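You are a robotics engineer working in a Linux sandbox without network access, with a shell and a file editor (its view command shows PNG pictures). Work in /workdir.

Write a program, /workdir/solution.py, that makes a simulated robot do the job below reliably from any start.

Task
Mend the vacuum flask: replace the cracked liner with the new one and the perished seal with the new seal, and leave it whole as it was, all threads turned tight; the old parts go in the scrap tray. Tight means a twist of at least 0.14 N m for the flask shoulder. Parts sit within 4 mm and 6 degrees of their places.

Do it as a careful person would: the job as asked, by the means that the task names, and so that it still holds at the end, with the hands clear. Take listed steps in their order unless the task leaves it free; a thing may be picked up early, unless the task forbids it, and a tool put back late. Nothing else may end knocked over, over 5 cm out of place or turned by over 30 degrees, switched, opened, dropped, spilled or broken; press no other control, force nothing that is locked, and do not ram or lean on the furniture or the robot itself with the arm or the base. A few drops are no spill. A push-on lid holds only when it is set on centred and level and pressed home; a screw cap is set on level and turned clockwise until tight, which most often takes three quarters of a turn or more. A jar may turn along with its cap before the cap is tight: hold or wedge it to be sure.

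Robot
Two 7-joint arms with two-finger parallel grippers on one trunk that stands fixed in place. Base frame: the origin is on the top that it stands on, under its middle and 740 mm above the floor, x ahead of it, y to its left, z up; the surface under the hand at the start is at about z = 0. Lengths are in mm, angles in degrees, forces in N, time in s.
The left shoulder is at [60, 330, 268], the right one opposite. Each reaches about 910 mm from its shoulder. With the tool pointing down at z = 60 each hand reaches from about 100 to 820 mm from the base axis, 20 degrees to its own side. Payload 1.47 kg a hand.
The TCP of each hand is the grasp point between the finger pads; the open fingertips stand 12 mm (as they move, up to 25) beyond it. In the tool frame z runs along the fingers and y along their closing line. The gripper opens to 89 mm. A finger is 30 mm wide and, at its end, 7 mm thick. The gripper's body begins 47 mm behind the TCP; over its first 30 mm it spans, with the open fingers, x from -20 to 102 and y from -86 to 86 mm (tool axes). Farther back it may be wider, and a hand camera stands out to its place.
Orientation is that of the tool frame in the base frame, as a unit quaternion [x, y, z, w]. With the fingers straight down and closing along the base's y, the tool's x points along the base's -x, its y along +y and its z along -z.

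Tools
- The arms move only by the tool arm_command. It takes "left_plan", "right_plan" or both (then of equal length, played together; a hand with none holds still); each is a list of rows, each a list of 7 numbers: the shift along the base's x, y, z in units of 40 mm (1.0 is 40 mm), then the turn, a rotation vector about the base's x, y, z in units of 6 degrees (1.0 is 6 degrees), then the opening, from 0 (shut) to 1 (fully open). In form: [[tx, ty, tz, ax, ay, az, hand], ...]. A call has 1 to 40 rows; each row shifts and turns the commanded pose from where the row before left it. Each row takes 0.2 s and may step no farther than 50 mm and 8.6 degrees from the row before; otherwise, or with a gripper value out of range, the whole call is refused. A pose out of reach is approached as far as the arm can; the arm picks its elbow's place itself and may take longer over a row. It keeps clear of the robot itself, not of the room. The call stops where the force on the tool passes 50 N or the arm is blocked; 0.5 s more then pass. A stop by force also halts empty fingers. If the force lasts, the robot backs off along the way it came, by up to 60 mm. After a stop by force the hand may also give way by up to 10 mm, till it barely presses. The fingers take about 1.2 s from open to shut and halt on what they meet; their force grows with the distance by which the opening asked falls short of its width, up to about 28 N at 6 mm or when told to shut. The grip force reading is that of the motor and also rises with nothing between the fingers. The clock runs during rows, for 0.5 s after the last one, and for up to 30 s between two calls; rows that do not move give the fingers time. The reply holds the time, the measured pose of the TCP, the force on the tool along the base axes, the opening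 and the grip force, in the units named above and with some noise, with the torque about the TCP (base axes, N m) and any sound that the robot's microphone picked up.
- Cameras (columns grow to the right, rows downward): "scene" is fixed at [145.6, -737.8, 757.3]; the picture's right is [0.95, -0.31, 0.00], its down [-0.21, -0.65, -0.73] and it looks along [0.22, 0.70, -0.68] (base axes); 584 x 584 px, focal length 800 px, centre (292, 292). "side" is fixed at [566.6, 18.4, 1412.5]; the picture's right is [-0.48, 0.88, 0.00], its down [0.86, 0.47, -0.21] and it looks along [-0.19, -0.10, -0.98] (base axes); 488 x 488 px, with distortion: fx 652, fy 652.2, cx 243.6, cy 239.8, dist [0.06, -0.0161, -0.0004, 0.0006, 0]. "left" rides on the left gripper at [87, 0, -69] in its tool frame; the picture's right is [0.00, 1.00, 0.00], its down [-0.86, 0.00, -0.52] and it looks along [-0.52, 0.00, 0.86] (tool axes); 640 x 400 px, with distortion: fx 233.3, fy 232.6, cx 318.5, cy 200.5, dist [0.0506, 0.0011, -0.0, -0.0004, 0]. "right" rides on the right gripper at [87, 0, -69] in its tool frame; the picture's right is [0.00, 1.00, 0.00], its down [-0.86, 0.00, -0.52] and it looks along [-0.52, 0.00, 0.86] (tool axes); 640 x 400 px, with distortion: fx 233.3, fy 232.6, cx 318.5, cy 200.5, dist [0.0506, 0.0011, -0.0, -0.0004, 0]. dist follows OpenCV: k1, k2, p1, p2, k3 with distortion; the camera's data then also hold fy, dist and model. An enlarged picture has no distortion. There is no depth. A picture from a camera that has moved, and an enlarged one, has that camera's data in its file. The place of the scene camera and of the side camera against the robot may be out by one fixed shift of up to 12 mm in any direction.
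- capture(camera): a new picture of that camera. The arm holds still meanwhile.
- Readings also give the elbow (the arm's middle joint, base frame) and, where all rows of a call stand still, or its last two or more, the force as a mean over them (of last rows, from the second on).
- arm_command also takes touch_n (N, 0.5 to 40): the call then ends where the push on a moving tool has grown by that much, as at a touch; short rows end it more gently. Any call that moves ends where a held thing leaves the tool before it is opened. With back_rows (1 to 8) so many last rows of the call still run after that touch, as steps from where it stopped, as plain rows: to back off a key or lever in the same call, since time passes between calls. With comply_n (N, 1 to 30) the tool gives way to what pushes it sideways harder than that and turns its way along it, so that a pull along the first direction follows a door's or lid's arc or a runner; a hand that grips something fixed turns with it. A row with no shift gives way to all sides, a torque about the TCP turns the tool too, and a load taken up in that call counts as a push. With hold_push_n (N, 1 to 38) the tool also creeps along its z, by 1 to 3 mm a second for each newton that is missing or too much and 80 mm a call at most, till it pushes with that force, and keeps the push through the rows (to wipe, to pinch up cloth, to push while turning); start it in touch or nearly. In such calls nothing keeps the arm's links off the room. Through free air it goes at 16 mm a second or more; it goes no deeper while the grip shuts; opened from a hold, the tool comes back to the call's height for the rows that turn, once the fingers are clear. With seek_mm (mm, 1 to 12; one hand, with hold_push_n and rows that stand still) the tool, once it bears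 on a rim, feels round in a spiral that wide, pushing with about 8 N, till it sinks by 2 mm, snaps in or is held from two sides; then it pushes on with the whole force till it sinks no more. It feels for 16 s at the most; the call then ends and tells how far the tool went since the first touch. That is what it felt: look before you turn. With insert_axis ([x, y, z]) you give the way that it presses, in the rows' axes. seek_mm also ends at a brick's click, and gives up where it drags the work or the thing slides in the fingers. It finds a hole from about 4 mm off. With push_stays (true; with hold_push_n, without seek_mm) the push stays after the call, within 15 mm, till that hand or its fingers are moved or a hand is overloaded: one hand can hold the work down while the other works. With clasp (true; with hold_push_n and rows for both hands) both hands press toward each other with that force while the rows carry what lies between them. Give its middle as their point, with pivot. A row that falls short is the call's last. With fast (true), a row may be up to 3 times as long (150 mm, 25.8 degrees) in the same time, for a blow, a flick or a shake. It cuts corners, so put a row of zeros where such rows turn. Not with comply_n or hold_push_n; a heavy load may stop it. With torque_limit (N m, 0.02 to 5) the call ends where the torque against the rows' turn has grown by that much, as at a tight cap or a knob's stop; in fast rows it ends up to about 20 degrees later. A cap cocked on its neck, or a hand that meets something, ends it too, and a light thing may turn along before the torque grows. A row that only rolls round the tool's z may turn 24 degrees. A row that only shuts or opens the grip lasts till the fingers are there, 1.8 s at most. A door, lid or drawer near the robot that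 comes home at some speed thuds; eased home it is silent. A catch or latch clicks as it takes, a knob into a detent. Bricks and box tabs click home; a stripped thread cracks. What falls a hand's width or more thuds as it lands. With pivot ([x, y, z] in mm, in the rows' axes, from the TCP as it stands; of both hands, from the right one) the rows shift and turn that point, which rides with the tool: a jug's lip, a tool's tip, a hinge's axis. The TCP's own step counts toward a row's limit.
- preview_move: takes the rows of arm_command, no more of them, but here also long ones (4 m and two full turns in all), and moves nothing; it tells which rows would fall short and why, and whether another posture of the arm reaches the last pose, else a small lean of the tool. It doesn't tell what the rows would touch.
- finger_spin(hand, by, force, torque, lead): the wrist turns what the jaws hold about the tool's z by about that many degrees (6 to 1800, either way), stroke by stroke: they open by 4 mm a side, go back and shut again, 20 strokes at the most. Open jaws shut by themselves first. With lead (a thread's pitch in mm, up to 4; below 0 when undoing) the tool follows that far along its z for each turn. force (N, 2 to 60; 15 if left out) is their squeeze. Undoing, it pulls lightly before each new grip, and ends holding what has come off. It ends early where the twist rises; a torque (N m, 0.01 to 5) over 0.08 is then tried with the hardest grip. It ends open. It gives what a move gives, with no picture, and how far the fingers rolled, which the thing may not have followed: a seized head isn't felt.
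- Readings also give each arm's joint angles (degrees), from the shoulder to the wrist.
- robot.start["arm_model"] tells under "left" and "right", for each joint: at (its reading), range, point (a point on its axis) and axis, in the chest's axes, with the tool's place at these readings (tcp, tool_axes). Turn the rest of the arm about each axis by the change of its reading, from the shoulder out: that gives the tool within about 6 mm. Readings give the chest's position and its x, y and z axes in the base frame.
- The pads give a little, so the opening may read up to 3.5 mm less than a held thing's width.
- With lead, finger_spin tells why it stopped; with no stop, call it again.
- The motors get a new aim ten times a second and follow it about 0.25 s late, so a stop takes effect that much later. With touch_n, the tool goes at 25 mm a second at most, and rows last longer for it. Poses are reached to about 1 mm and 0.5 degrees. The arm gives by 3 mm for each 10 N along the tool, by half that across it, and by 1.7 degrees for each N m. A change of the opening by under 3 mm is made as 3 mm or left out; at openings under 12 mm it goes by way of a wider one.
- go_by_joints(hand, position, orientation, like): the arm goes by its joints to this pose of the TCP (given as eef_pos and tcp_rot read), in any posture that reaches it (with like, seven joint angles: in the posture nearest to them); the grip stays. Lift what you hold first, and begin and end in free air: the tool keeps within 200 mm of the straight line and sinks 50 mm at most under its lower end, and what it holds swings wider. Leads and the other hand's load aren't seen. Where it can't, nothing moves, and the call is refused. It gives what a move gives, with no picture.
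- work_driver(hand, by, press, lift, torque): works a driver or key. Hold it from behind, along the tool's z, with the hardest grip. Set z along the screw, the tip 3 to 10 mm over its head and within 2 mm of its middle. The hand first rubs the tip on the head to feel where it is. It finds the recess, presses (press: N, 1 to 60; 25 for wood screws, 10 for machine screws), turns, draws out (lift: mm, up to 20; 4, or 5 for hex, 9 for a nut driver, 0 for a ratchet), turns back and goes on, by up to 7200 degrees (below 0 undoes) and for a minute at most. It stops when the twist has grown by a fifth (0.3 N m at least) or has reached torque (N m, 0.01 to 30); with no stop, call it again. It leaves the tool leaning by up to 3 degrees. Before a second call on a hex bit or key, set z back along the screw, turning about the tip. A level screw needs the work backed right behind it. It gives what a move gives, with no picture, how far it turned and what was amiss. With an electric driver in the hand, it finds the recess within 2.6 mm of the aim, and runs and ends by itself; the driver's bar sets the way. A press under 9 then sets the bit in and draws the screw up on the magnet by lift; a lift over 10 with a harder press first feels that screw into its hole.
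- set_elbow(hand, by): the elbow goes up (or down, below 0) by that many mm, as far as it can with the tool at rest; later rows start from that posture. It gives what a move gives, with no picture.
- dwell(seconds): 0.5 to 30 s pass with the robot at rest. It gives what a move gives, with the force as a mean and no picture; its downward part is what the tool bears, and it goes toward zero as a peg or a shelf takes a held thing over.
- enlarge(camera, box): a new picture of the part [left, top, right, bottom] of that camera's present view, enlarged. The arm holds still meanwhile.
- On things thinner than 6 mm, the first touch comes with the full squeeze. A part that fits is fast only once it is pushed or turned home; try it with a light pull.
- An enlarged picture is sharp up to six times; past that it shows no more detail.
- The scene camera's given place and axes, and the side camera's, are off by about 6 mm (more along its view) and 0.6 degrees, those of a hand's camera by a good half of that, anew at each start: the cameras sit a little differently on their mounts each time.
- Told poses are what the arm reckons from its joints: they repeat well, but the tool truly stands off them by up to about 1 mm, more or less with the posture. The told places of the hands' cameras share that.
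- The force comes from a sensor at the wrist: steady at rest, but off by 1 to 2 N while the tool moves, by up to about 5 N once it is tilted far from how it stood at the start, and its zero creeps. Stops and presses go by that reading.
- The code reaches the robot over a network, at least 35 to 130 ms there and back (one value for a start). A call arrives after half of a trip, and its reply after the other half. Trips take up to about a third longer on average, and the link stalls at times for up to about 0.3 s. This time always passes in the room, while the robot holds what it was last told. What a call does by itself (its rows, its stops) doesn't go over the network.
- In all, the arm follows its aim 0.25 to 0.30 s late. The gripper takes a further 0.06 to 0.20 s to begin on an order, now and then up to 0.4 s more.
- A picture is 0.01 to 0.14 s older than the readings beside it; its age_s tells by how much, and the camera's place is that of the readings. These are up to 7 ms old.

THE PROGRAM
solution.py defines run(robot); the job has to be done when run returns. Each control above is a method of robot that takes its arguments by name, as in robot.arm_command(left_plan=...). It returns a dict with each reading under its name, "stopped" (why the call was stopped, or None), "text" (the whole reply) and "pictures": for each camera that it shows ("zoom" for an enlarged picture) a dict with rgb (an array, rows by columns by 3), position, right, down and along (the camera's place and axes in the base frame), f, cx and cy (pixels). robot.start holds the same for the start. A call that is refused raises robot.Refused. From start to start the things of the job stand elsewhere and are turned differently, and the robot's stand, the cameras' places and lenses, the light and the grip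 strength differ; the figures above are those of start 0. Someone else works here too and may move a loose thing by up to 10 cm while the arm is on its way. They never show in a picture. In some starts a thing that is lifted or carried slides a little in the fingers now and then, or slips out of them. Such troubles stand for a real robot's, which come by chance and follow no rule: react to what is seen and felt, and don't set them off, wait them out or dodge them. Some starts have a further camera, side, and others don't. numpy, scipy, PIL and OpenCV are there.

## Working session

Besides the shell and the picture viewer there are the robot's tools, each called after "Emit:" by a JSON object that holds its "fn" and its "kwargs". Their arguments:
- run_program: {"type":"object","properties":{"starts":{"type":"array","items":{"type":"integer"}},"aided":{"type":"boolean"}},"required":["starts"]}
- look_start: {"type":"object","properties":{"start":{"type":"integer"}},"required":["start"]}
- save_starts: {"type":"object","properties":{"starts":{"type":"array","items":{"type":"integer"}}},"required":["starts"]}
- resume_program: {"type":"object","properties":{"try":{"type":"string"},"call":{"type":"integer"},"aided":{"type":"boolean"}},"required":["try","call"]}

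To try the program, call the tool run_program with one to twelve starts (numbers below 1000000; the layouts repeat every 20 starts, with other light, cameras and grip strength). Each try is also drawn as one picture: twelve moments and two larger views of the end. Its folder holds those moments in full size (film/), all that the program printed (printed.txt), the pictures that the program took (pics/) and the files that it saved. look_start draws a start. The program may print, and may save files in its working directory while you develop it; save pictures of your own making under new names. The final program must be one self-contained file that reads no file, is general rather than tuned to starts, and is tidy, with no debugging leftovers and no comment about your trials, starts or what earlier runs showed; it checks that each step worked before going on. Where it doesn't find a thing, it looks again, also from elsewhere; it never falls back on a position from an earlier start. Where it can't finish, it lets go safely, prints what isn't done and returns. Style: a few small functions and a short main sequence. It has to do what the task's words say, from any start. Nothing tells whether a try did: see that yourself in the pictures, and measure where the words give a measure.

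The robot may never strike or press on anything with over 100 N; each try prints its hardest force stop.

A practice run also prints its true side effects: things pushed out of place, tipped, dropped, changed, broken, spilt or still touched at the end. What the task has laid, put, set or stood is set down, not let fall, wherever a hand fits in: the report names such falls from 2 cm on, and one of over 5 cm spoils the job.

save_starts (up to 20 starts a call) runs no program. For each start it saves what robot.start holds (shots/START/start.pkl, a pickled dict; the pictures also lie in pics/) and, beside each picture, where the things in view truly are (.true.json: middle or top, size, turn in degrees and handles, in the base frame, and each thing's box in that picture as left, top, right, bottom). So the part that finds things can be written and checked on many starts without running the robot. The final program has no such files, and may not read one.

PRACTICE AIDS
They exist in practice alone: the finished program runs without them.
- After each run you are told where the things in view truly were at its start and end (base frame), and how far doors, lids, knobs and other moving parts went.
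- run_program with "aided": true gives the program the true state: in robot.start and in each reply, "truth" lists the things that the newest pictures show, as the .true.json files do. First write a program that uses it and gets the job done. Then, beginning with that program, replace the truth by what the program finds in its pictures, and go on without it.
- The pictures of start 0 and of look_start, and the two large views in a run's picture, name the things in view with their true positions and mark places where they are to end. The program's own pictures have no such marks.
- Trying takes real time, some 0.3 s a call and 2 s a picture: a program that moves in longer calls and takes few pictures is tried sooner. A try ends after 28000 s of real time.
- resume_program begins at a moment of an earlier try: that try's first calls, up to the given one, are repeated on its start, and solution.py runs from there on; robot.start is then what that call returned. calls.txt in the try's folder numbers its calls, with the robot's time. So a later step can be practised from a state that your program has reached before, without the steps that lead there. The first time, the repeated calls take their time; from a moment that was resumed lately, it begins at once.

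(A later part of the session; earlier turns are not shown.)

Emit:
{"fn": "run_program", "kwargs": {"starts": [1,5,6,7,8,9,10,12,15,17], "aided": true}}

```text
start 1: the program ran to its end; ended at 468 s after 221 calls; force stops 0; side effects: none; picture: runs/068_start1/film.png
truly, at the start (base frame, mm): flask body middle [233.0, -90.0, 68.0], turned -86.0 degrees; new liner middle [427.0, -298.0, 96.0], turned -123.0 degrees; new seal middle [451.0, -11.0, 6.0], turned 118.0 degrees; flask cover middle [231.0, -65.0, 207.0], turned -86.0 degrees; flask shoulder middle [231.0, -65.0, 166.0], turned -86.0 degrees; scrap tray top [383.0, 250.0, 4.0], turned 90.0 degrees; liner carton middle [427.0, -298.0, 25.0], turned -123.0 degrees
truly, at the end (base frame, mm): flask body middle [244.0, -85.0, 68.0], turned -64.0 degrees; new liner middle [427.0, -298.0, 96.0], turned -123.0 degrees; new seal middle [408.0, -356.0, 21.0], turned 168.0 degrees; pouring ring middle [478.0, -482.0, 88.0], turned 53.0 degrees; cork stopper middle [477.0, -482.0, 84.0], turned 26.0 degrees; flask cover middle [442.0, -793.0, 29.0], turned 2.0 degrees; flask shoulder middle [479.0, -482.0, 43.0], turned 34.0 degrees; cracked liner middle [233.0, -62.0, 103.0], turned -64.0 degrees; perished seal middle [233.0, -62.0, 192.0], turned -64.0 degrees; scrap tray top [383.0, 250.0, 4.0], turned 90.0 degrees; spares carton middle [683.0, -480.0, 60.0], turned -86.0 degrees; liner carton middle [427.0, -298.0, 25.0], turned -123.0 degrees
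>> drop  seal v 0 h 235 went 113 tilt 117
>> drop cover v 0 h 243 went 1 tilt 0
>> drop cover v 60 h 243 went 2 tilt 0
>> drop cover v 60 h 243 went 343 tilt 90
>> drop ulder v 0 h 215 went 12 tilt 0
>> drop ulder v 60 h 215 went 23 tilt 0
>> drop ulder v 60 h 215 went 7 tilt 0
>> drop ulder v 100 h 215 went 34 tilt 0

start 5: the program ran to its end; ended at 672 s after 333 calls; force stops 0; side effects: none; picture: runs/068_start5/film.png
truly, at the start (base frame, mm): flask body middle [118.0, -40.0, 68.0], turned -96.0 degrees; new liner middle [255.0, -245.0, 96.0], turned -117.0 degrees; new seal middle [370.0, -31.0, 6.0], turned -67.0 degrees; flask cover middle [121.0, -15.0, 207.0], turned -96.0 degrees; flask shoulder middle [121.0, -15.0, 166.0], turned -96.0 degrees; scrap tray top [283.0, 250.0, 4.0], turned 90.0 degrees; scrap tray middle [283.0, 250.0, 18.0], turned -90.0 degrees; flask leaflet middle [543.0, 111.0, 133.0], turned -95.0 degrees
truly, at the end (base frame, mm): flask body middle [126.0, -41.0, 68.0], turned -83.0 degrees; new liner middle [255.0, -245.0, 96.0], turned -117.0 degrees; new seal middle [392.0, -319.0, 6.0], turned -106.0 degrees; pouring ring middle [392.0, -380.0, 25.0], turned 98.0 degrees; cork stopper middle [393.0, -379.0, 29.0], turned 90.0 degrees; flask cover middle [517.0, -273.0, 36.0], turned -6.0 degrees; flask shoulder middle [364.0, -510.0, 43.0], turned -77.0 degrees; cracked liner middle [123.0, -15.0, 103.0], turned -83.0 degrees; perished seal middle [123.0, -15.0, 192.0], turned -84.0 degrees; scrap tray top [283.0, 250.0, 4.0], turned 90.0 degrees
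>> drop  seal v 0 h 235 went 1 tilt 0
>> drop  seal v 60 h 235 went 42 tilt 180
>> drop  seal v 60 h 235 went 3 tilt 0
>> drop  seal v 100 h 235 went 2 tilt 0
>> drop  seal v 100 h 235 went 97 tilt 0
>> drop  seal v 200 h 235 went 49 tilt 0
>> drop  seal v 200 h 235 went 21 tilt 180
>> drop cover v 0 h 243 went 0 tilt 0
>> drop cover v 60 h 243 went 10 tilt 0
>> drop cover v 60 h 243 went 12 tilt 0
>> drop cover v 100 h 243 went 11 tilt 0
>> drop cover v 200 h 243 went 13 tilt 0
>> drop ulder v 0 h 215 went 61 tilt 0
>> failed shoulder the flask shoulder was not found

start 6: the program ran to its end; ended at 744 s after 376 calls; force stops 1, the hardest at 50 N; side effects: none; picture: runs/068_start6/film.png
truly, at the start (base frame, mm): flask body middle [232.0, 93.0, 68.0], turned -106.0 degrees; new liner middle [332.0, -186.0, 96.0], turned -92.0 degrees; new seal middle [325.0, -58.0, 6.0], turned 18.0 degrees; flask cover middle [239.0, 117.0, 207.0], turned -106.0 degrees; flask shoulder middle [239.0, 117.0, 166.0], turned -106.0 degrees; scrap tray top [333.0, 350.0, 4.0], turned 90.0 degrees
truly, at the end (base frame, mm): flask body middle [238.0, 92.0, 68.0], turned -93.0 degrees; new liner middle [332.0, -186.0, 96.0], turned -92.0 degrees; new seal middle [518.0, -400.0, 6.0], turned -174.0 degrees; pouring ring middle [389.0, -371.0, 88.0], turned 174.0 degrees; cork stopper middle [388.0, -371.0, 84.0], turned 170.0 degrees; flask cover middle [454.0, -150.0, 29.0], turned 92.0 degrees; flask shoulder middle [389.0, -370.0, 43.0], turned 174.0 degrees; cracked liner middle [239.0, 117.0, 103.0], turned -93.0 degrees; perished seal middle [239.0, 117.0, 192.0], turned -93.0 degrees; scrap tray top [333.0, 350.0, 4.0], turned 90.0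 degrees; liner carton middle [332.0, -186.0, 25.0], turned -92.0 degrees; spares carton middle [638.0, -381.0, 60.0], turned -84.0 degrees
>> drop  seal v 0 h 235 went 254 tilt 180
>> drop  seal v 60 h 235 went 2 tilt 0
>> drop  seal v 60 h 235 went 5 tilt 0
>> drop  seal v 100 h 235 went 10 tilt 0
>> drop  seal v 100 h 235 went 35 tilt 180
>> drop  seal v 200 h 235 went 118 tilt 180
>> failed ring the right hand was held up on its way (stopped in row 9 (right hand): the force on the tool passed its limit at 50 N (the readings are from after the stop); the commanded pose is now the measured one)
>> drop cover v 0 h 243 went 0 tilt 0
>> drop cover v 60 h 243 went 14 tilt 0
>> drop cover v 60 h 243 went 5 tilt 0
>> drop cover v 100 h 243 went 210 tilt 90
>> drop ulder v 0 h 215 went 2 tilt 0
>> drop ulder v 60 h 215 went 9 tilt 0
>> drop ulder v 60 h 215 went 10 tilt 0
>> drop ulder v 100 h 215 went 20 tilt 0

start 7: the program ran to its end; ended at 710 s after 351 calls; force stops 0; side effects: none; picture: runs/068_start7/film.png
truly, at the start (base frame, mm): flask body middle [258.0, -64.0, 68.0], turned -69.0 degrees; new liner middle [497.0, -381.0, 96.0], turned -103.0 degrees; new seal middle [424.0, -229.0, 6.0], turned 75.0 degrees; flask cover middle [249.0, -40.0, 207.0], turned -69.0 degrees; flask shoulder middle [249.0, -40.0, 166.0], turned -69.0 degrees; scrap tray top [383.0, 150.0, 4.0], turned 90.0 degrees; scrap tray middle [383.0, 150.0, 18.0], turned -90.0 degrees; flask leaflet middle [634.0, -16.0, 133.0], turned -83.0 degrees
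truly, at the end (base frame, mm): flask body middle [269.0, -55.0, 68.0], turned -45.0 degrees; new liner middle [497.0, -381.0, 96.0], turned -103.0 degrees; new seal middle [357.0, -398.0, 21.0], turned -93.0 degrees; pouring ring middle [278.0, -340.0, 88.0], turned -82.0 degrees; cork stopper middle [277.0, -341.0, 84.0], turned -80.0 degrees; flask cover middle [477.0, -38.0, 29.0], turned 155.0 degrees; flask shoulder middle [279.0, -340.0, 43.0], turned -82.0 degrees; cracked liner middle [250.0, -37.0, 103.0], turned -45.0 degrees; perished seal middle [250.0, -37.0, 192.0], turned -45.0 degrees; scrap tray top [383.0, 150.0, 4.0], turned 90.0 degrees; liner carton middle [497.0, -381.0, 25.0], turned -103.0 degrees
>> drop  seal v 0 h 235 went 180 tilt 180
>> drop  seal v 60 h 235 went 240 tilt 0
>> failed ring the new seal was not found
>> drop cover v 0 h 243 went 2 tilt 0
>> drop cover v 60 h 243 went 8 tilt 0
>> drop cover v 60 h 243 went 16 tilt 0
>> drop cover v 100 h 243 went 9 tilt 0
>> drop cover v 200 h 243 went 249 tilt 90
>> drop ulder v 0 h 215 went 1 tilt 0
>> drop ulder v 60 h 215 went 13 tilt 0
>> drop ulder v 60 h 215 went 1 tilt 0
>> drop ulder v 100 h 215 went 117 tilt 0

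start 8: the program ran to its end; ended at 505 s after 251 calls; force stops 0; side effects: none; picture: runs/068_start8/film.png
truly, at the start (base frame, mm): flask body middle [356.0, 4.0, 68.0], turned -145.0 degrees; new liner middle [368.0, -280.0, 96.0], turned -68.0 degrees; new seal middle [426.0, -170.0, 6.0], turned -54.0 degrees; flask cover middle [377.0, 18.0, 207.0], turned -145.0 degrees; flask shoulder middle [377.0, 18.0, 166.0], turned -145.0 degrees; scrap tray top [383.0, 250.0, 4.0], turned 90.0 degrees; scrap tray middle [383.0, 250.0, 18.0], turned -90.0 degrees
truly, at the end (base frame, mm): flask body middle [362.0, 0.0, 68.0], turned -131.0 degrees; new liner middle [368.0, -280.0, 96.0], turned -68.0 degrees; new seal middle [421.0, -389.0, 21.0], turned -127.0 degrees; pouring ring middle [343.0, -509.0, 88.0], turned 112.0 degrees; cork stopper middle [343.0, -509.0, 84.0], turned 112.0 degrees; flask cover middle [581.0, -301.0, 36.0], turned 138.0 degrees; flask shoulder middle [344.0, -509.0, 43.0], turned 105.0 degrees; cracked liner middle [378.0, 20.0, 103.0], turned -131.0 degrees; perished seal middle [379.0, 20.0, 192.0], turned -131.0 degrees; scrap tray top [383.0, 250.0, 4.0], turned 90.0 degrees; liner carton middle [368.0, -280.0, 25.0], turned -68.0 degrees
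>> drop  seal v 0 h 235 went 67 tilt 90
>> drop cover v 0 h 243 went 2 tilt 0
>> drop cover v 60 h 243 went 2 tilt 0
>> drop cover v 60 h 243 went 4 tilt 0
>> drop cover v 100 h 243 went 15 tilt 0
>> drop cover v 200 h 243 went 36 tilt 0
>> drop ulder v 0 h 215 went 1 tilt 0
>> drop ulder v 60 h 215 went 4 tilt 0
>> drop ulder v 60 h 215 went 11 tilt 0
>> drop ulder v 100 h 215 went 7 tilt 0

start 9: the program ran to its end; ended at 732 s after 356 calls; force stops 0; side effects: none; picture: runs/068_start9/film.png
truly, at the start (base frame, mm): flask body middle [431.0, 71.0, 68.0], turned -90.0 degrees; new liner middle [518.0, -179.0, 96.0], turned -114.0 degrees; new seal middle [406.0, -49.0, 6.0], turned 46.0 degrees; flask cover middle [431.0, 96.0, 207.0], turned -90.0 degrees; flask shoulder middle [431.0, 96.0, 166.0], turned -90.0 degrees; scrap tray top [383.0, 350.0, 4.0], turned 90.0 degrees; liner carton middle [518.0, -179.0, 25.0], turned -114.0 degrees
truly, at the end (base frame, mm): flask body middle [438.0, 74.0, 68.0], turned -75.0 degrees; new liner middle [518.0, -179.0, 96.0], turned -114.0 degrees; new seal middle [453.0, -239.0, 6.0], turned 22.0 degrees; pouring ring middle [347.0, -155.0, 92.0], turned -95.0 degrees; cork stopper middle [344.0, -157.0, 102.0], turned -83.0 degrees; flask cover middle [387.0, -380.0, 36.0], turned 87.0 degrees; flask shoulder middle [348.0, -154.0, 43.0], turned -98.0 degrees; cracked liner middle [432.0, 99.0, 103.0], turned -76.0 degrees; perished seal middle [432.0, 99.0, 192.0], turned -76.0 degrees; scrap tray top [383.0, 350.0, 4.0], turned 90.0 degrees; liner carton middle [518.0, -179.0, 25.0], turned -114.0 degrees
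>> drop  seal v 0 h 235 went 89 tilt 180
>> drop  seal v 60 h 235 went 123 tilt 0
>> drop  seal v 60 h 235 went 4 tilt 0
>> drop  seal v 100 h 235 went 69 tilt 180
>> drop  seal v 100 h 235 went 71 tilt 0
>> drop  seal v 200 h 235 went 117 tilt 0
>> drop  seal v 200 h 235 went 101 tilt 180
>> drop cover v 0 h 243 went 1 tilt 0
>> drop cover v 60 h 243 went 9 tilt 0
>> drop cover v 60 h 243 went 18 tilt 0
>> drop cover v 100 h 243 went 25 tilt 0
>> drop cover v 200 h 243 went 20 tilt 0
>> drop ulder v 0 h 215 went 3 tilt 0
>> failed shoulder the fingers met something at the flask shoulder

start 10: the program ran to its end; ended at 412 s after 187 calls; force stops 0; side effects: none; picture: runs/068_start10/film.png
truly, at the start (base frame, mm): flask body middle [315.0, 77.0, 68.0], turned -48.0 degrees; new liner middle [474.0, -163.0, 96.0], turned -120.0 degrees; new seal middle [476.0, 110.0, 6.0], turned -42.0 degrees; flask cover middle [298.0, 96.0, 207.0], turned -48.0 degrees; flask shoulder middle [298.0, 96.0, 166.0], turned -48.0 degrees; scrap tray top [383.0, 350.0, 4.0], turned 90.0 degrees; scrap tray middle [383.0, 350.0, 18.0], turned -90.0 degrees; liner carton middle [474.0, -163.0, 25.0], turned -120.0 degrees; flask leaflet middle [635.0, 298.0, 133.0], turned -85.0 degrees
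truly, at the end (base frame, mm): flask body middle [323.0, 87.0, 68.0], turned -28.0 degrees; new liner middle [474.0, -163.0, 96.0], turned -120.0 degrees; new seal middle [279.0, -109.0, 21.0], turned -34.0 degrees; pouring ring middle [339.0, -430.0, 88.0], turned 23.0 degrees; cork stopper middle [338.0, -428.0, 84.0], turned 23.0 degrees; flask cover middle [438.0, -330.0, 29.0], turned -91.0 degrees; flask shoulder middle [339.0, -430.0, 43.0], turned 20.0 degrees; cracked liner middle [300.0, 99.0, 103.0], turned -28.0 degrees; perished seal middle [301.0, 99.0, 192.0], turned -28.0 degrees; scrap tray top [383.0, 350.0, 4.0], turned 90.0 degrees
>> drop  seal v 0 h 235 went 257 tilt 90
>> drop cover v 0 h 243 went 28 tilt 90
>> drop ulder v 0 h 215 went 1 tilt 0
>> drop ulder v 60 h 215 went 14 tilt 0
>> drop ulder v 60 h 215 went 2 tilt 0
>> drop ulder v 100 h 215 went 19 tilt 0

start 12: the program ran to its end; ended at 650 s after 319 calls; force stops 0; side effects: none; picture: runs/068_start12/film.png
truly, at the start (base frame, mm): flask body middle [349.0, -80.0, 68.0], turned -110.0 degrees; new liner middle [530.0, -273.0, 96.0], turned -89.0 degrees; new seal middle [374.0, -228.0, 6.0], turned 31.0 degrees; flask cover middle [357.0, -56.0, 207.0], turned -110.0 degrees; flask shoulder middle [357.0, -56.0, 166.0], turned -110.0 degrees; scrap tray top [383.0, 250.0, 4.0], turned 90.0 degrees; scrap tray middle [383.0, 250.0, 18.0], turned -90.0 degrees; flask leaflet middle [642.0, 239.0, 133.0], turned -84.0 degrees
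truly, at the end (base frame, mm): flask body middle [358.0, -81.0, 68.0], turned -95.0 degrees; new liner middle [530.0, -273.0, 96.0], turned -89.0 degrees; new seal middle [392.0, -384.0, 6.0], turned -176.0 degrees; pouring ring middle [482.0, -509.0, 88.0], turned 161.0 degrees; cork stopper middle [481.0, -510.0, 84.0], turned 161.0 degrees; flask cover middle [277.0, -267.0, 29.0], turned -133.0 degrees; flask shoulder middle [482.0, -508.0, 43.0], turned 161.0 degrees; cracked liner middle [360.0, -56.0, 103.0], turned -95.0 degrees; scrap tray top [383.0, 250.0, 4.0], turned 90.0 degrees; spares carton middle [683.0, -480.0, 60.0], turned -86.0 degrees; liner carton middle [530.0, -273.0, 25.0], turned -89.0 degrees
>> drop  seal v 0 h 235 went 21 tilt 0
>> drop  seal v 60 h 235 went 54 tilt 180
>> drop  seal v 60 h 235 went 17 tilt 180
>> drop  seal v 100 h 235 went 56 tilt 180
>> drop  seal v 100 h 235 went 1 tilt 0
>> drop  seal v 200 h 235 went 9 tilt 0
>> drop  seal v 200 h 235 went 4 tilt 0
>> drop cover v 0 h 243 went 1 tilt 0
>> drop cover v 60 h 243 went 301 tilt 90
>> drop ulder v 0 h 215 went 2 tilt 0
>> drop ulder v 60 h 215 went 4 tilt 0
>> drop ulder v 60 h 215 went 27 tilt 0
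>> drop ulder v 100 h 215 went 29 tilt 0

start 15: the program ran to its end; ended at 571 s after 276 calls; force stops 0; side effects: none; picture: runs/068_start15/film.png
truly, at the start (base frame, mm): flask body middle [273.0, -32.0, 68.0], turned -65.0 degrees; new liner middle [420.0, -300.0, 96.0], turned -127.0 degrees; new seal middle [315.0, -181.0, 6.0], turned -11.0 degrees; flask cover middle [262.0, -9.0, 207.0], turned -65.0 degrees; flask shoulder middle [262.0, -9.0, 166.0], turned -65.0 degrees; scrap tray top [383.0, 250.0, 4.0], turned 90.0 degrees; liner carton middle [420.0, -300.0, 25.0], turned -127.0 degrees
truly, at the end (base frame, mm): flask body middle [281.0, -24.0, 68.0], turned -45.0 degrees; new liner middle [420.0, -300.0, 96.0], turned -127.0 degrees; new seal middle [380.0, -546.0, 6.0], turned -82.0 degrees; pouring ring middle [493.0, -474.0, 88.0], turned -47.0 degrees; cork stopper middle [493.0, -473.0, 84.0], turned -97.0 degrees; flask cover middle [523.0, -674.0, 29.0], turned 29.0 degrees; flask shoulder middle [493.0, -475.0, 43.0], turned -47.0 degrees; cracked liner middle [263.0, -6.0, 103.0], turned -46.0 degrees; perished seal middle [263.0, -6.0, 192.0], turned -45.0 degrees; scrap tray top [383.0, 250.0, 4.0], turned 90.0 degrees; spares carton middle [683.0, -480.0, 60.0], turned -86.0 degrees; liner carton middle [420.0, -300.0, 25.0], turned -127.0 degrees
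>> drop  seal v 0 h 235 went 21 tilt 180
>> failed ring the right hand was held up on its way (stopped in row 4 (right hand): the held thing left the tool; the commanded pose is now the measured one)
>> drop cover v 0 h 243 went 0 tilt 0
>> drop cover v 60 h 243 went 10 tilt 0
>> drop cover v 60 h 243 went 9 tilt 0
>> drop cover v 100 h 243 went 17 tilt 0
>> drop cover v 200 h 243 went 221 tilt 90
>> drop ulder v 0 h 215 went 1 tilt 0
>> drop ulder v 60 h 215 went 6 tilt 0
>> drop ulder v 60 h 215 went 4 tilt 0
>> drop ulder v 100 h 215 went 20 tilt 0

start 17: the program ran to its end; ended at 543 s after 260 calls; force stops 0; side effects: none; picture: runs/068_start17/film.png
truly, at the start (base frame, mm): flask body middle [274.0, 14.0, 68.0], turned -154.0 degrees; new liner middle [439.0, -234.0, 96.0], turned -73.0 degrees; new seal middle [230.0, -160.0, 6.0], turned 77.0 degrees; flask cover middle [297.0, 25.0, 207.0], turned -154.0 degrees; flask shoulder middle [297.0, 25.0, 166.0], turned -154.0 degrees; scrap tray top [333.0, 250.0, 4.0], turned 90.0 degrees; scrap tray middle [333.0, 250.0, 18.0], turned -90.0 degrees; flask leaflet middle [574.0, 108.0, 133.0], turned -92.0 degrees
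truly, at the end (base frame, mm): flask body middle [283.0, 9.0, 68.0], turned -132.0 degrees; new liner middle [439.0, -234.0, 96.0], turned -73.0 degrees; new seal middle [256.0, -253.0, 6.0], turned 72.0 degrees; pouring ring middle [375.0, -404.0, 88.0], turned -93.0 degrees; cork stopper middle [375.0, -403.0, 84.0], turned -90.0 degrees; flask cover middle [448.0, -632.0, 29.0], turned -177.0 degrees; flask shoulder middle [375.0, -405.0, 43.0], turned -90.0 degrees; cracked liner middle [300.0, 28.0, 103.0], turned -132.0 degrees; perished seal middle [299.0, 28.0, 192.0], turned -132.0 degrees; scrap tray top [333.0, 250.0, 4.0], turned 90.0 degrees; liner carton middle [439.0, -234.0, 25.0], turned -73.0 degrees; spares carton middle [633.0, -480.0, 60.0], turned -86.0 degrees
>> failed ring the new seal has been moved
>> drop cover v 0 h 243 went 1 tilt 0
>> drop cover v 60 h 243 went 10 tilt 0
>> drop cover v 60 h 243 went 18 tilt 0
>> drop cover v 100 h 243 went 12 tilt 0
>> drop cover v 200 h 243 went 240 tilt 90
>> drop ulder v 0 h 215 went 7 tilt 0
>> drop ulder v 60 h 215 went 6 tilt 0
>> drop ulder v 60 h 215 went 14 tilt 0
>> drop ulder v 100 h 215 went 11 tilt 0
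```

```bash
cd /workdir && ls dev && cat dev/b.sh && wc -l dev/p*.py
```

```text
b.sh
data.py
dbg.py
e1.py
e10.py
e11.py
e12.py
e14.py
e15.py
e16.py
e17.py
e18.py
e19.py
e2.py
e20.py
e21.py
e3.py
e4.py
e5.py
e6.py
e7.py
e8.py
e9.py
elib.py
end.py
k.sh
kin.py
l.sh
lay.py
lib0.py
mont.py
p0_head.py
p1_arm.py
p2_see.py
p3_052.py
p3_058.py
p3_job.py
p3_old.py
seal_tab.py
show.sh
slides.py
sub.py
t1.py
t10.py
t11.py
t12.py
t13.py
t14.py
t15.py
t16.py
t17.py
t18.py
t19.py
t2.py
t20.py
t21.py
t22.py
t23.py
t24.py
t3.py
t4.py
t5.py
t6.py
t7.py
t8.py
t9.py
x.sh
#!/bin/bash
cd /workdir; cat dev/p0_head.py dev/p2_see.py dev/p1_arm.py dev/p3_job.py dev/dbg.py > solution.py
   102 dev/p0_head.py
   156 dev/p1_arm.py
   187 dev/p2_see.py
   537 dev/p3_052.py
   564 dev/p3_058.py
   580 dev/p3_job.py
   521 dev/p3_old.py
  2647 total
```

```bash
cd /workdir && cat dev/p0_head.py dev/p1_arm.py
```

```text
"""Mend the vacuum flask: new liner, new seal, old parts into the scrap tray.

Every part is round and stands upright. Wide pictures from a hand's camera find it, and two looks
straight down on it measure its axis. Lengths are in mm, angles in degrees, forces in N, twists in N m.
"""
from collections import namedtuple
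from contextlib import suppress
from dataclasses import dataclass, replace

import cv2
import numpy as np
from scipy import ndimage
from scipy.optimize import brute, least_squares
from scipy.signal import fftconvolve
from scipy.spatial.transform import Rotation

OPEN = 88.8             # the gripper's full opening
TIP = 24.5              # how far nearly shut fingers reach beyond the TCP
MAX_ROLL = 130.0        # how far the hand may turn from facing away from its shoulder
CLEAR_Z = 300.0         # empty fingers pass over everything on the table at this height
HOME_Z = 430.0          # the arms change their posture and take wide pictures at this height
HAND_OUTLINE = np.array([(102, 20), (102, -20), (70, 0), (0, 86), (0, -86), (25, 60), (25, -60),
                         (-25, 60), (-25, -60), (-55, 0)])
FINGER_CORNERS = np.array([(12, 1), (12, -1), (-12, 1), (-12, -1)])
TRAY = (115.0, 75.0)    # half its length and half its width
LIP = 195.0             # height of the lip of a liner that stands in the flask
PITCH = 3.0             # of the shoulder's thread
THREAD = 730.0          # the turn from where it takes to where it is tight
TIGHT = 0.24            # the twist to which the shoulder is screwed
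COCKED = 0.7            # a seal whose hole is seen so far off its middle is tilted by about 9 degrees
STEEP = 1.7             # and at this, it has slipped off the lip on one side
TRIES = 8               # for each step
WOOD = np.array([150.0, 116.0, 81.0])   # the table's colour in a balanced picture
CELL = 5.0
GRID = np.stack(np.meshgrid(np.arange(-100, 800, CELL), np.arange(-750, 650, CELL)), axis=-1)

Sighting = namedtuple("Sighting", "xy sway cant")


class Setback(Exception):
    """Something did not go as it should; the step has to begin again."""


def wrap(angle):
    return (angle + 180.0) % 360.0 - 180.0


def unit(angle):
    angle = np.radians(angle)
    return np.stack([np.cos(angle), np.sin(angle)], axis=-1)


def angle_of(vector):
    return np.degrees(np.arctan2(vector[1], vector[0]))


def frame(heading):
    """The directions ahead and to the left, as rows."""
    return unit([heading, heading + 90.0])


def distance(a, b):
    return np.linalg.norm(np.subtract(a, b), axis=-1)


def fingers_down(heading, lean=0.0):
    """Tool orientation with the fingers down; the camera sticks out, and the wrist leans, toward heading."""
    return Rotation.from_euler("xyz", [180.0, lean, heading], degrees=True)


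@dataclass(eq=False)
class Part:
    """A round, upright part: its shape, its look from above, how it is gripped and where it stands now."""
    name: str
    height: float
    radius: float
    rings: tuple            # radii of the round edges of its top
    tint: tuple             # a colour, and the radii between which it shows
    seat: float             # height of its underside in the flask
    width: float = 0.0      # where the fingers take it
    squeezed: float = 0.0   # that width in a shut grip
    hang: float = 0.0       # of its underside below the TCP
    soft: bool = False      # a rubber ring
    xy: np.ndarray = None
    foot: float = 0.0       # height of its underside now
    cant: tuple = (0, 0)    # how far a ring's hole is seen off its middle, toward its low side

    @property
    def top(self):
        return self.foot + self.height

    @property
    def seated(self):
        return self.foot == self.seat

    @property
    def cocked(self):
        return np.hypot(*self.cant) > COCKED

    @property
    def steep(self):
        return np.hypot(*self.cant) > STEEP
class Arm:
    """One arm with its fingers down. Roll is the hand's heading against its line from the shoulder."""

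    def __init__(self, robot, side):
        self.robot, self.side = robot, side
        self.base = np.array(robot.start["arm_model"][side]["point"][0][:2])
        self.home = self.base + [280.0, -130.0 * np.sign(self.base[1])]
        self.opening, self.lean = OPEN, 0.0
        self.read(robot.start)
        self.resync()
        self.camera = Camera(robot, side, self.pos, self.rot)

    def read(self, reply):
        def get(name):
            return reply[f"{self.side}_{name}"]
        self.pos = np.array(get("eef_pos"), float)
        self.rot = Rotation.from_quat(get("tcp_rot"))
        self.push = reply.get(f"{self.side}_mean force", get("force"))[2]
        self.twist = get("moment")[2]
        self.width, self.squeeze, self.joints = get("width"), get("grip_force"), get("joint angles")

    def bearing(self, xy):
        return angle_of(xy[:2] - self.base)

    @property
    def heading(self):
        return self.bearing(self.aim) + self.roll

    def resync(self):
        """Takes the measured pose for the commanded one, as the robot does after a stop."""
        heading = angle_of(self.rot.apply([1, 0, 0]))
        self.aim, self.roll = self.pos.copy(), wrap(heading - self.bearing(self.pos))
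        self.righting = (fingers_down(heading, self.lean) * self.rot.inv()).as_rotvec(degrees=True)

    def reach(self, xy, z):
        """How far within its reach the hand is there: not cramped, not stretched, not at the other arm."""
        nearest, farthest = (76.0 + np.sqrt(max(span**2 - (z - 21.0) ** 2, 75.0**2)) for span in (150.0, 630.0))
        out = distance(xy, self.base)
        return min(out - nearest, farthest - out, distance(xy, self.base * [1, -1]) - 200)

    def row(self, shift=(0, 0, 0), turn=(0, 0, 0)):
        return [*np.divide(shift, 40.0), *np.divide(turn, 6.0), min(self.opening / OPEN, 1.0)]

    def play(self, rows, **options):
        """Runs the rows; returns why they were stopped, or None."""
        for first in range(0, len(rows), 40):
            reply = self.robot.arm_command(**{f"{self.side}_plan": rows[first:first + 40]}, **options)
            self.read(reply)
            if reply["stopped"]:
                return reply["stopped"]
        return None

    def grip(self, opening):
        """Opens or shuts the fingers and waits till they are at rest."""
        self.opening = opening
        for _ in range(4):
            before = self.width
            self.play([self.row()] * 3)
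            if abs(self.width - before) < 1.0 or self.squeeze > 15 or abs(self.width - opening) < 1.0:
                return

    def go(self, xy=None, z=None, roll=None, step=40.0):
        """A straight move through free air; the heading stays unless a roll is given."""
        goal = np.r_[self.aim[:2] if xy is None else xy, self.aim[2] if z is None else z]
        swept = self.bearing(goal) - self.bearing(self.aim)
        roll = self.roll - swept if roll is None else roll
        shift, turn = goal - (self.aim + self.pos) / 2, roll + swept - self.roll
        count = int(max(np.linalg.norm(shift) / step, abs(turn) / (8.4 if shift.any() else 23.0))) + 1
        tilts = int(np.ceil(np.linalg.norm(self.righting) / 6))
        rows = [self.row(turn=self.righting / tilts) for _ in range(tilts)]
        stopped = self.play(rows + [self.row(shift / count, (0, 0, turn / count))] * count + [self.row()])
        if not stopped and distance(self.pos, goal) > 2.0:
            stopped = self.play([self.row()] * 4)
        self.aim, self.roll, self.righting = goal, roll, np.zeros(3)
        if stopped or distance(self.pos, goal) > 5.0:
            self.resync()
            raise Setback(f"the {self.side} hand was held up on its way ({stopped})")

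    def lean_by(self, lean):
        self.lean = lean
        self.resync()
        self.go()

    def centre(self, xy):
        """Makes small corrections till the joints' friction lets the hand come to rest right at xy."""
        for _ in range(10):
            off = xy - self.pos[:2]
            if np.linalg.norm(off) < 0.35:
                return
            self.play([self.row((*(0.7 * off), 0))] + [self.row()] * 2)
            self.aim[:2] += 0.7 * off

    def lower(self, z, touch=3.0, step=5.0):
        """Goes straight down to z; returns True if it touched something on the way."""
        count = int(abs(z - self.aim[2]) / step) + 1
        rows = [self.row((0, 0, (z - self.aim[2]) / count))] * count
        stopped = self.play(rows + [self.row()], touch_n=touch)
        self.aim[2] = self.pos[2] if stopped else z
        return bool(stopped)

    def lift(self, by, step=10.0):
        """Goes straight up, also past a stop for a slipping load, and rests for a steady force reading."""
        z = self.aim[2] + by
        for _ in range(3):
            count = int(abs(z - self.aim[2]) / step) + 1
            if not self.play([self.row((0, 0, (z - self.aim[2]) / count))] * count + [self.row()] * 3):
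                self.aim[2] = z
                return
            self.resync()

    def turn_pressing(self, by, push, step=20.0, **options):
        """Turns (counter-clockwise from above) while pressing down; returns why it stopped."""
        count = int(abs(by) / step) + 1
        rows = [self.row()] * (push // 3) + [self.row(turn=(0, 0, by / count))] * count
        stopped = self.play(rows, hold_push_n=push, **options)
        self.roll += by
        if stopped:
            self.resync()
        return stopped

    def feel_in(self):
        """Feels round, pressing lightly, till what the hand holds gets past an edge."""
        self.play([self.row()] * 3, hold_push_n=8, seek_mm=3)
        self.resync()

    def ease(self):
        """Stops pressing down."""
        self.play([self.row()] * 8, hold_push_n=1)
        self.aim[2] = self.pos[2]

    def shoulder_turn(self, xy):
        """How far inward the arm points at xy, and the share of that for its first joint.
        The left arm stands by a wall, so its elbow is kept from swinging out."""
        return (self.bearing(xy),) * 2 if self.side == "right" else (-self.bearing(xy), min(-self.bearing(xy), 10.0))

    def swing(self, position, roll, lean):
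        """Goes by the joints to a pose in free air, with the elbow up."""
        inward, first = self.shoulder_turn(position)
        orientation = fingers_down(self.bearing(position) + roll, lean).as_quat()
        like = np.array([first, -20, inward - first, 110, 0, 90, roll * np.sign(self.base[1])])
        self.read(self.robot.go_by_joints(
            hand=self.side, position=position.tolist(), orientation=orientation.tolist(), like=like.tolist()))
        self.aim, self.roll, self.righting = position.copy(), roll, np.zeros(3)

    def square_up(self):
        """Straight moves let the elbow stray sideways, where it could meet something."""
        if abs(self.joints[0] - self.shoulder_turn(self.aim)[1]) > (35 if self.side == "right" else 20):
            with suppress(self.robot.Refused):
                self.swing(self.aim, self.roll, self.lean)

    def swing_home(self):
        self.swing(np.r_[self.home, HOME_Z], 0.0, 0.0)

    def park(self):
        """Stands the arm up over its own foot, out of the other arm's way."""
        self.swing(np.r_[self.base + [360.0, 0.0], 740.0], 0.0, -40.0)
```

```bash
cd /workdir && cat dev/p2_see.py
```

```text
def patch(xy, half, cell):
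    """A square grid of points round xy."""
    steps = np.arange(-round(half / cell), round(half / cell) + 1) * cell
    return np.stack(np.meshgrid(steps, steps), axis=-1) + xy


def rectify(picture, xy, z):
    """The picture's colours at the points xy of the level plane z, and which of them it shows."""
    ray = np.dstack([xy, np.full(xy.shape[:2], z)]) - picture["position"]
    depth = np.maximum(ray @ picture["along"], 1.0)
    u, v = ray @ picture["right"] / depth, ray @ picture["down"] / depth
    k1, k2 = picture.get("dist", (0.0, 0.0))[:2]
    square = np.minimum(u * u + v * v, 9.0)
    gain = 1 + k1 * square + k2 * square**2
    cols = (picture["cx"] + picture["f"] * u * gain).astype(np.float32)
    rows = (picture["cy"] + picture.get("fy", picture["f"]) * v * gain).astype(np.float32)
    rgb = picture["rgb"].astype(np.float32)
    shown = (cols > 1) & (cols < rgb.shape[1] - 2) & (rows > 1) & (rows < rgb.shape[0] - 2)
    return cv2.remap(rgb, cols, rows, cv2.INTER_LINEAR, borderMode=cv2.BORDER_REPLICATE), shown


def hues(rgb):
    """How much redder and how much bluer than green a colour is."""
    r, g, b = np.moveaxis(rgb, -1, 0)
    return (r - g) / (r + g + 20), (b - g) / (b + g + 20)


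def tinted(rgb, colour):
    """Where a colour-balanced picture has this colour."""
    redder, bluer = hues(rgb)
    return {"green": (redder < -0.04) & (bluer < 0.03), "red": redder > 0.27, "blue": bluer > 0.08,
            "brown": (abs(redder - 0.18) < 0.09) & (bluer > -0.15) & (rgb[..., 1] < 85),
            "wood": (abs(redder - 0.12) < 0.055) & (abs(bluer + 0.15) < 0.075),
            "grey": (abs(redder) < 0.07) & (abs(bluer) < 0.11) | (rgb.max(axis=-1) < 35)}[colour]


def edges(rgb, shown):
    """Edge directions as complex numbers of twice the angle, of size 1 where an edge is clear."""
    smooth = cv2.GaussianBlur(np.log(rgb + 20), (0, 0), 0.8)
    slope = np.gradient(smooth, axis=1) + 1j * np.gradient(smooth, axis=0)
    return shown * (slope**2).sum(axis=-1) / ((abs(slope)**2).sum(axis=-1) + 0.004)


def likeness(picture, part, grid, uncoloured=0.0):
    """From 0 to 1: how much the picture looks as if the part stood at each point of the grid.
    Uncoloured is what its round edges count for where its colour doesn't show."""
    cell = grid[0, 1, 0] - grid[0, 0, 0]
    rgb, shown = rectify(picture, grid, part.top)
    offset = patch(0, max(*part.rings, part.tint[2]) + 2 * cell, cell) @ [1, 1j]
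    rings = sum(np.exp(-((abs(offset) - radius) / cell) ** 2) for radius in part.rings)
    roundness = fftconvolve(edges(rgb, shown), rings * np.exp(-2j * np.angle(offset)) / rings.sum(), "same")
    colour, inner, outer = part.tint
    band = (abs(offset) >= inner) & (abs(offset) <= outer)
    share = fftconvolve(tinted(rgb, colour) * shown, band / band.sum(), "same")
    return np.maximum(roundness.real, 0) * np.clip(2 * share, uncoloured, 1)


def peak(score, grid):
    best = np.unravel_index(np.argmax(score), score.shape)
    return grid[best], score[best]


def axis_of(picture, part, guess):
    """The point near the guess round which the rings of the part's top come out sharpest."""
    radii = np.arange(min(part.rings) - 2.5, max(part.rings) + 2.5, 0.15)
    spokes = radii[:, None] * unit(np.arange(0, 360, 4.0))[:, None]
    spokes = spokes[rectify(picture, guess + 1.08 * spokes, part.top)[1].all(axis=1)]

    def blur(shift):
        r, g, b = np.log(rectify(picture, guess + shift + spokes, part.top)[0] + 20).mean(axis=0).T
        slopes = ndimage.gaussian_filter1d([3 * (r - g), 3 * (b - g), g], 1.5, order=1, mode="nearest")
        return -np.sum(slopes**2)
    return guess + brute(blur, [(-2, 2)] * 2, Ns=9) if len(spokes) > 30 else guess


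def outline(picture, seal, guess):
    """The middle of a seal's outline, and how far its hole is off that: toward the low side, if it is cocked."""
    grid = patch(guess, 30, 0.25)
    redder, out = hues(cv2.GaussianBlur(rectify(picture, grid, seal.top)[0], (0, 0), 1.5))[0], distance(grid, guess)
    level = 0.75 * np.percentile(redder[abs(out - 18) < 2], 60)
    ring = ndimage.binary_opening((redder > level) & (out < 28), np.ones((7, 7)))
    whole = ndimage.binary_fill_holes(ring)
    if not (whole & ~ring).any():
        return guess, np.zeros(2)
    middle = grid[whole].mean(axis=0)
    return middle, grid[whole & ~ring].mean(axis=0) - middle


def lip_shift(first, second, liner):
    """How far the liner's lip has moved from one close picture to the other."""
    grid = patch(liner.xy, 30, 0.5)
    middle = peak(likeness(first, liner, grid, uncoloured=1.0), grid)[0]
    spokes = middle + np.linspace(12, 16.5, 30)[:, None] * unit(np.arange(0, 360, 3.0))[:, None]

    def lip(picture, shift):
        grey = np.log(rectify(picture, spokes + shift, liner.top)[0].sum(axis=-1) + 60)
        return ndimage.gaussian_filter1d(grey, 1.5, order=1, mode="nearest").ravel()
    before = lip(first, 0)
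    return brute(lambda shift: -np.corrcoef(before, lip(second, shift))[0, 1], [(-3, 3)] * 2, Ns=13)


def find_tray(pictures, near=None):
    """Middle and direction of the dark grey rectangle that stands out most from the table."""
    votes, views = np.zeros((2, *GRID.shape[:2]))
    for picture in pictures:
        rgb, shown = rectify(picture, GRID, 20.0)
        votes += shown & tinted(rgb, "grey") & (abs(rgb[..., 1] - 75) < 45)
        views += shown
    found, possible = [], distance(GRID, [350, 0]) < 450 if near is None else distance(GRID, near) < 150
    for angle in range(0, 180, 5):
        outside = np.max(abs(patch(0, 170, CELL) @ frame(angle).T) - TRAY, axis=-1)
        inside, round_it = outside < 0, (outside >= 0) & (outside < 25)
        shape = inside / inside.sum() - round_it / round_it.sum()
        found.append((*peak(fftconvolve(votes / np.maximum(views, 1), shape, "same") * possible, GRID), angle))
    xy, score, angle = max(found, key=lambda tray: tray[1])
    if score < 0.45:
        raise Setback("the scrap tray was not found")
    return xy, angle


def bare_table(pictures):
    """The cells of GRID in which any of the pictures shows the table's wood."""
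    plans = [rectify(picture, GRID, 0.0) for picture in pictures]
    woods = [ndimage.binary_opening(shown & tinted(rgb, "wood"), np.ones((3, 3))) for rgb, shown in plans]
    return np.any(woods, axis=0)


class Camera:
    """A hand's camera. It takes its colour balance from the table's wood, and it learns how far it is
    off its told place from seeing one point at two headings."""

    def __init__(self, robot, side, pos, rot):
        self.robot, self.side = robot, side
        told = robot.start["pictures"][side]
        table, shown = rectify(told, patch([350, 0], 300, 10.0), 0.0)
        self.balance = WOOD / np.median(table[shown], axis=0)
        self.ahead, _, self.above = rot.inv().apply(told["position"] - pos) * [1, -1, -1]
        self.plumb_box = self.box(told, rot.apply([0, 0, 1]), 96, 60)
        self.finger_box = self.box(told, pos + rot.apply([0, 0, 6]) - told["position"], 56, 45)
        self.error = np.zeros(4)    # ahead and left at 200 mm under the camera, and their growth per 100 mm
        self.terms, self.gaps = np.diag([0.03, 0.03, 1.0, 1.0]), np.zeros(4)

    @staticmethod
    def box(picture, ray, wide, high):
        """The part of the picture round a ray in its middle plane."""
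        row = picture["cy"] + picture["f"] * (ray @ picture["down"]) / (ray @ picture["along"])
        return [int(picture["cx"] - wide), max(int(row - high), 0), int(picture["cx"] + wide), int(row + high)]

    @staticmethod
    def sway(picture, z):
        """The matrix that turns the camera's error into the shift of what it sees at height z."""
        turn = frame(angle_of(-picture["along"])).T
        return np.hstack([turn, turn * (picture["position"][2] - z - 200) / 100])

    def balanced(self, picture):
        return {**picture, "rgb": picture["rgb"] * self.balance}

    def wide(self):
        picture = self.balanced(self.robot.capture(camera=self.side)["pictures"][self.side])
        shift = self.sway(picture, picture["position"][2] - 200) @ self.error
        return {**picture, "position": picture["position"] - np.r_[shift, 0]}

    def zoom(self, box):
        return self.balanced(self.robot.enlarge(camera=self.side, box=box)["pictures"]["zoom"])

    def sight(self, part):
        """The part as seen straight under the camera; None if it isn't there."""
        picture = self.zoom(self.plumb_box)
        grid = patch(part.xy, max(part.rings) + 25, 0.6)
        xy, score = peak(likeness(picture, part, grid), grid)
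        if score < 0.2:
            return None
        middle, cant = outline(picture, part, xy) if part.soft and part.seated else (xy, np.zeros(2))
        xy = middle if np.hypot(*cant) > STEEP else axis_of(picture, part, xy)
        return Sighting(xy, self.sway(picture, part.top), cant)

    def place(self, sighting):
        return sighting.xy - sighting.sway @ self.error

    def learn(self, first, second):
        """Takes in two sightings of one thing; a pair that disagrees with the rest counts for little."""
        if distance(self.place(first), self.place(second)) < 25:
            self.terms = np.vstack([self.terms, first.sway - second.sway])
            self.gaps = np.r_[self.gaps, first.xy - second.xy]
            self.error = least_squares(lambda error: self.terms @ error - self.gaps, self.error, loss="soft_l1").x
```

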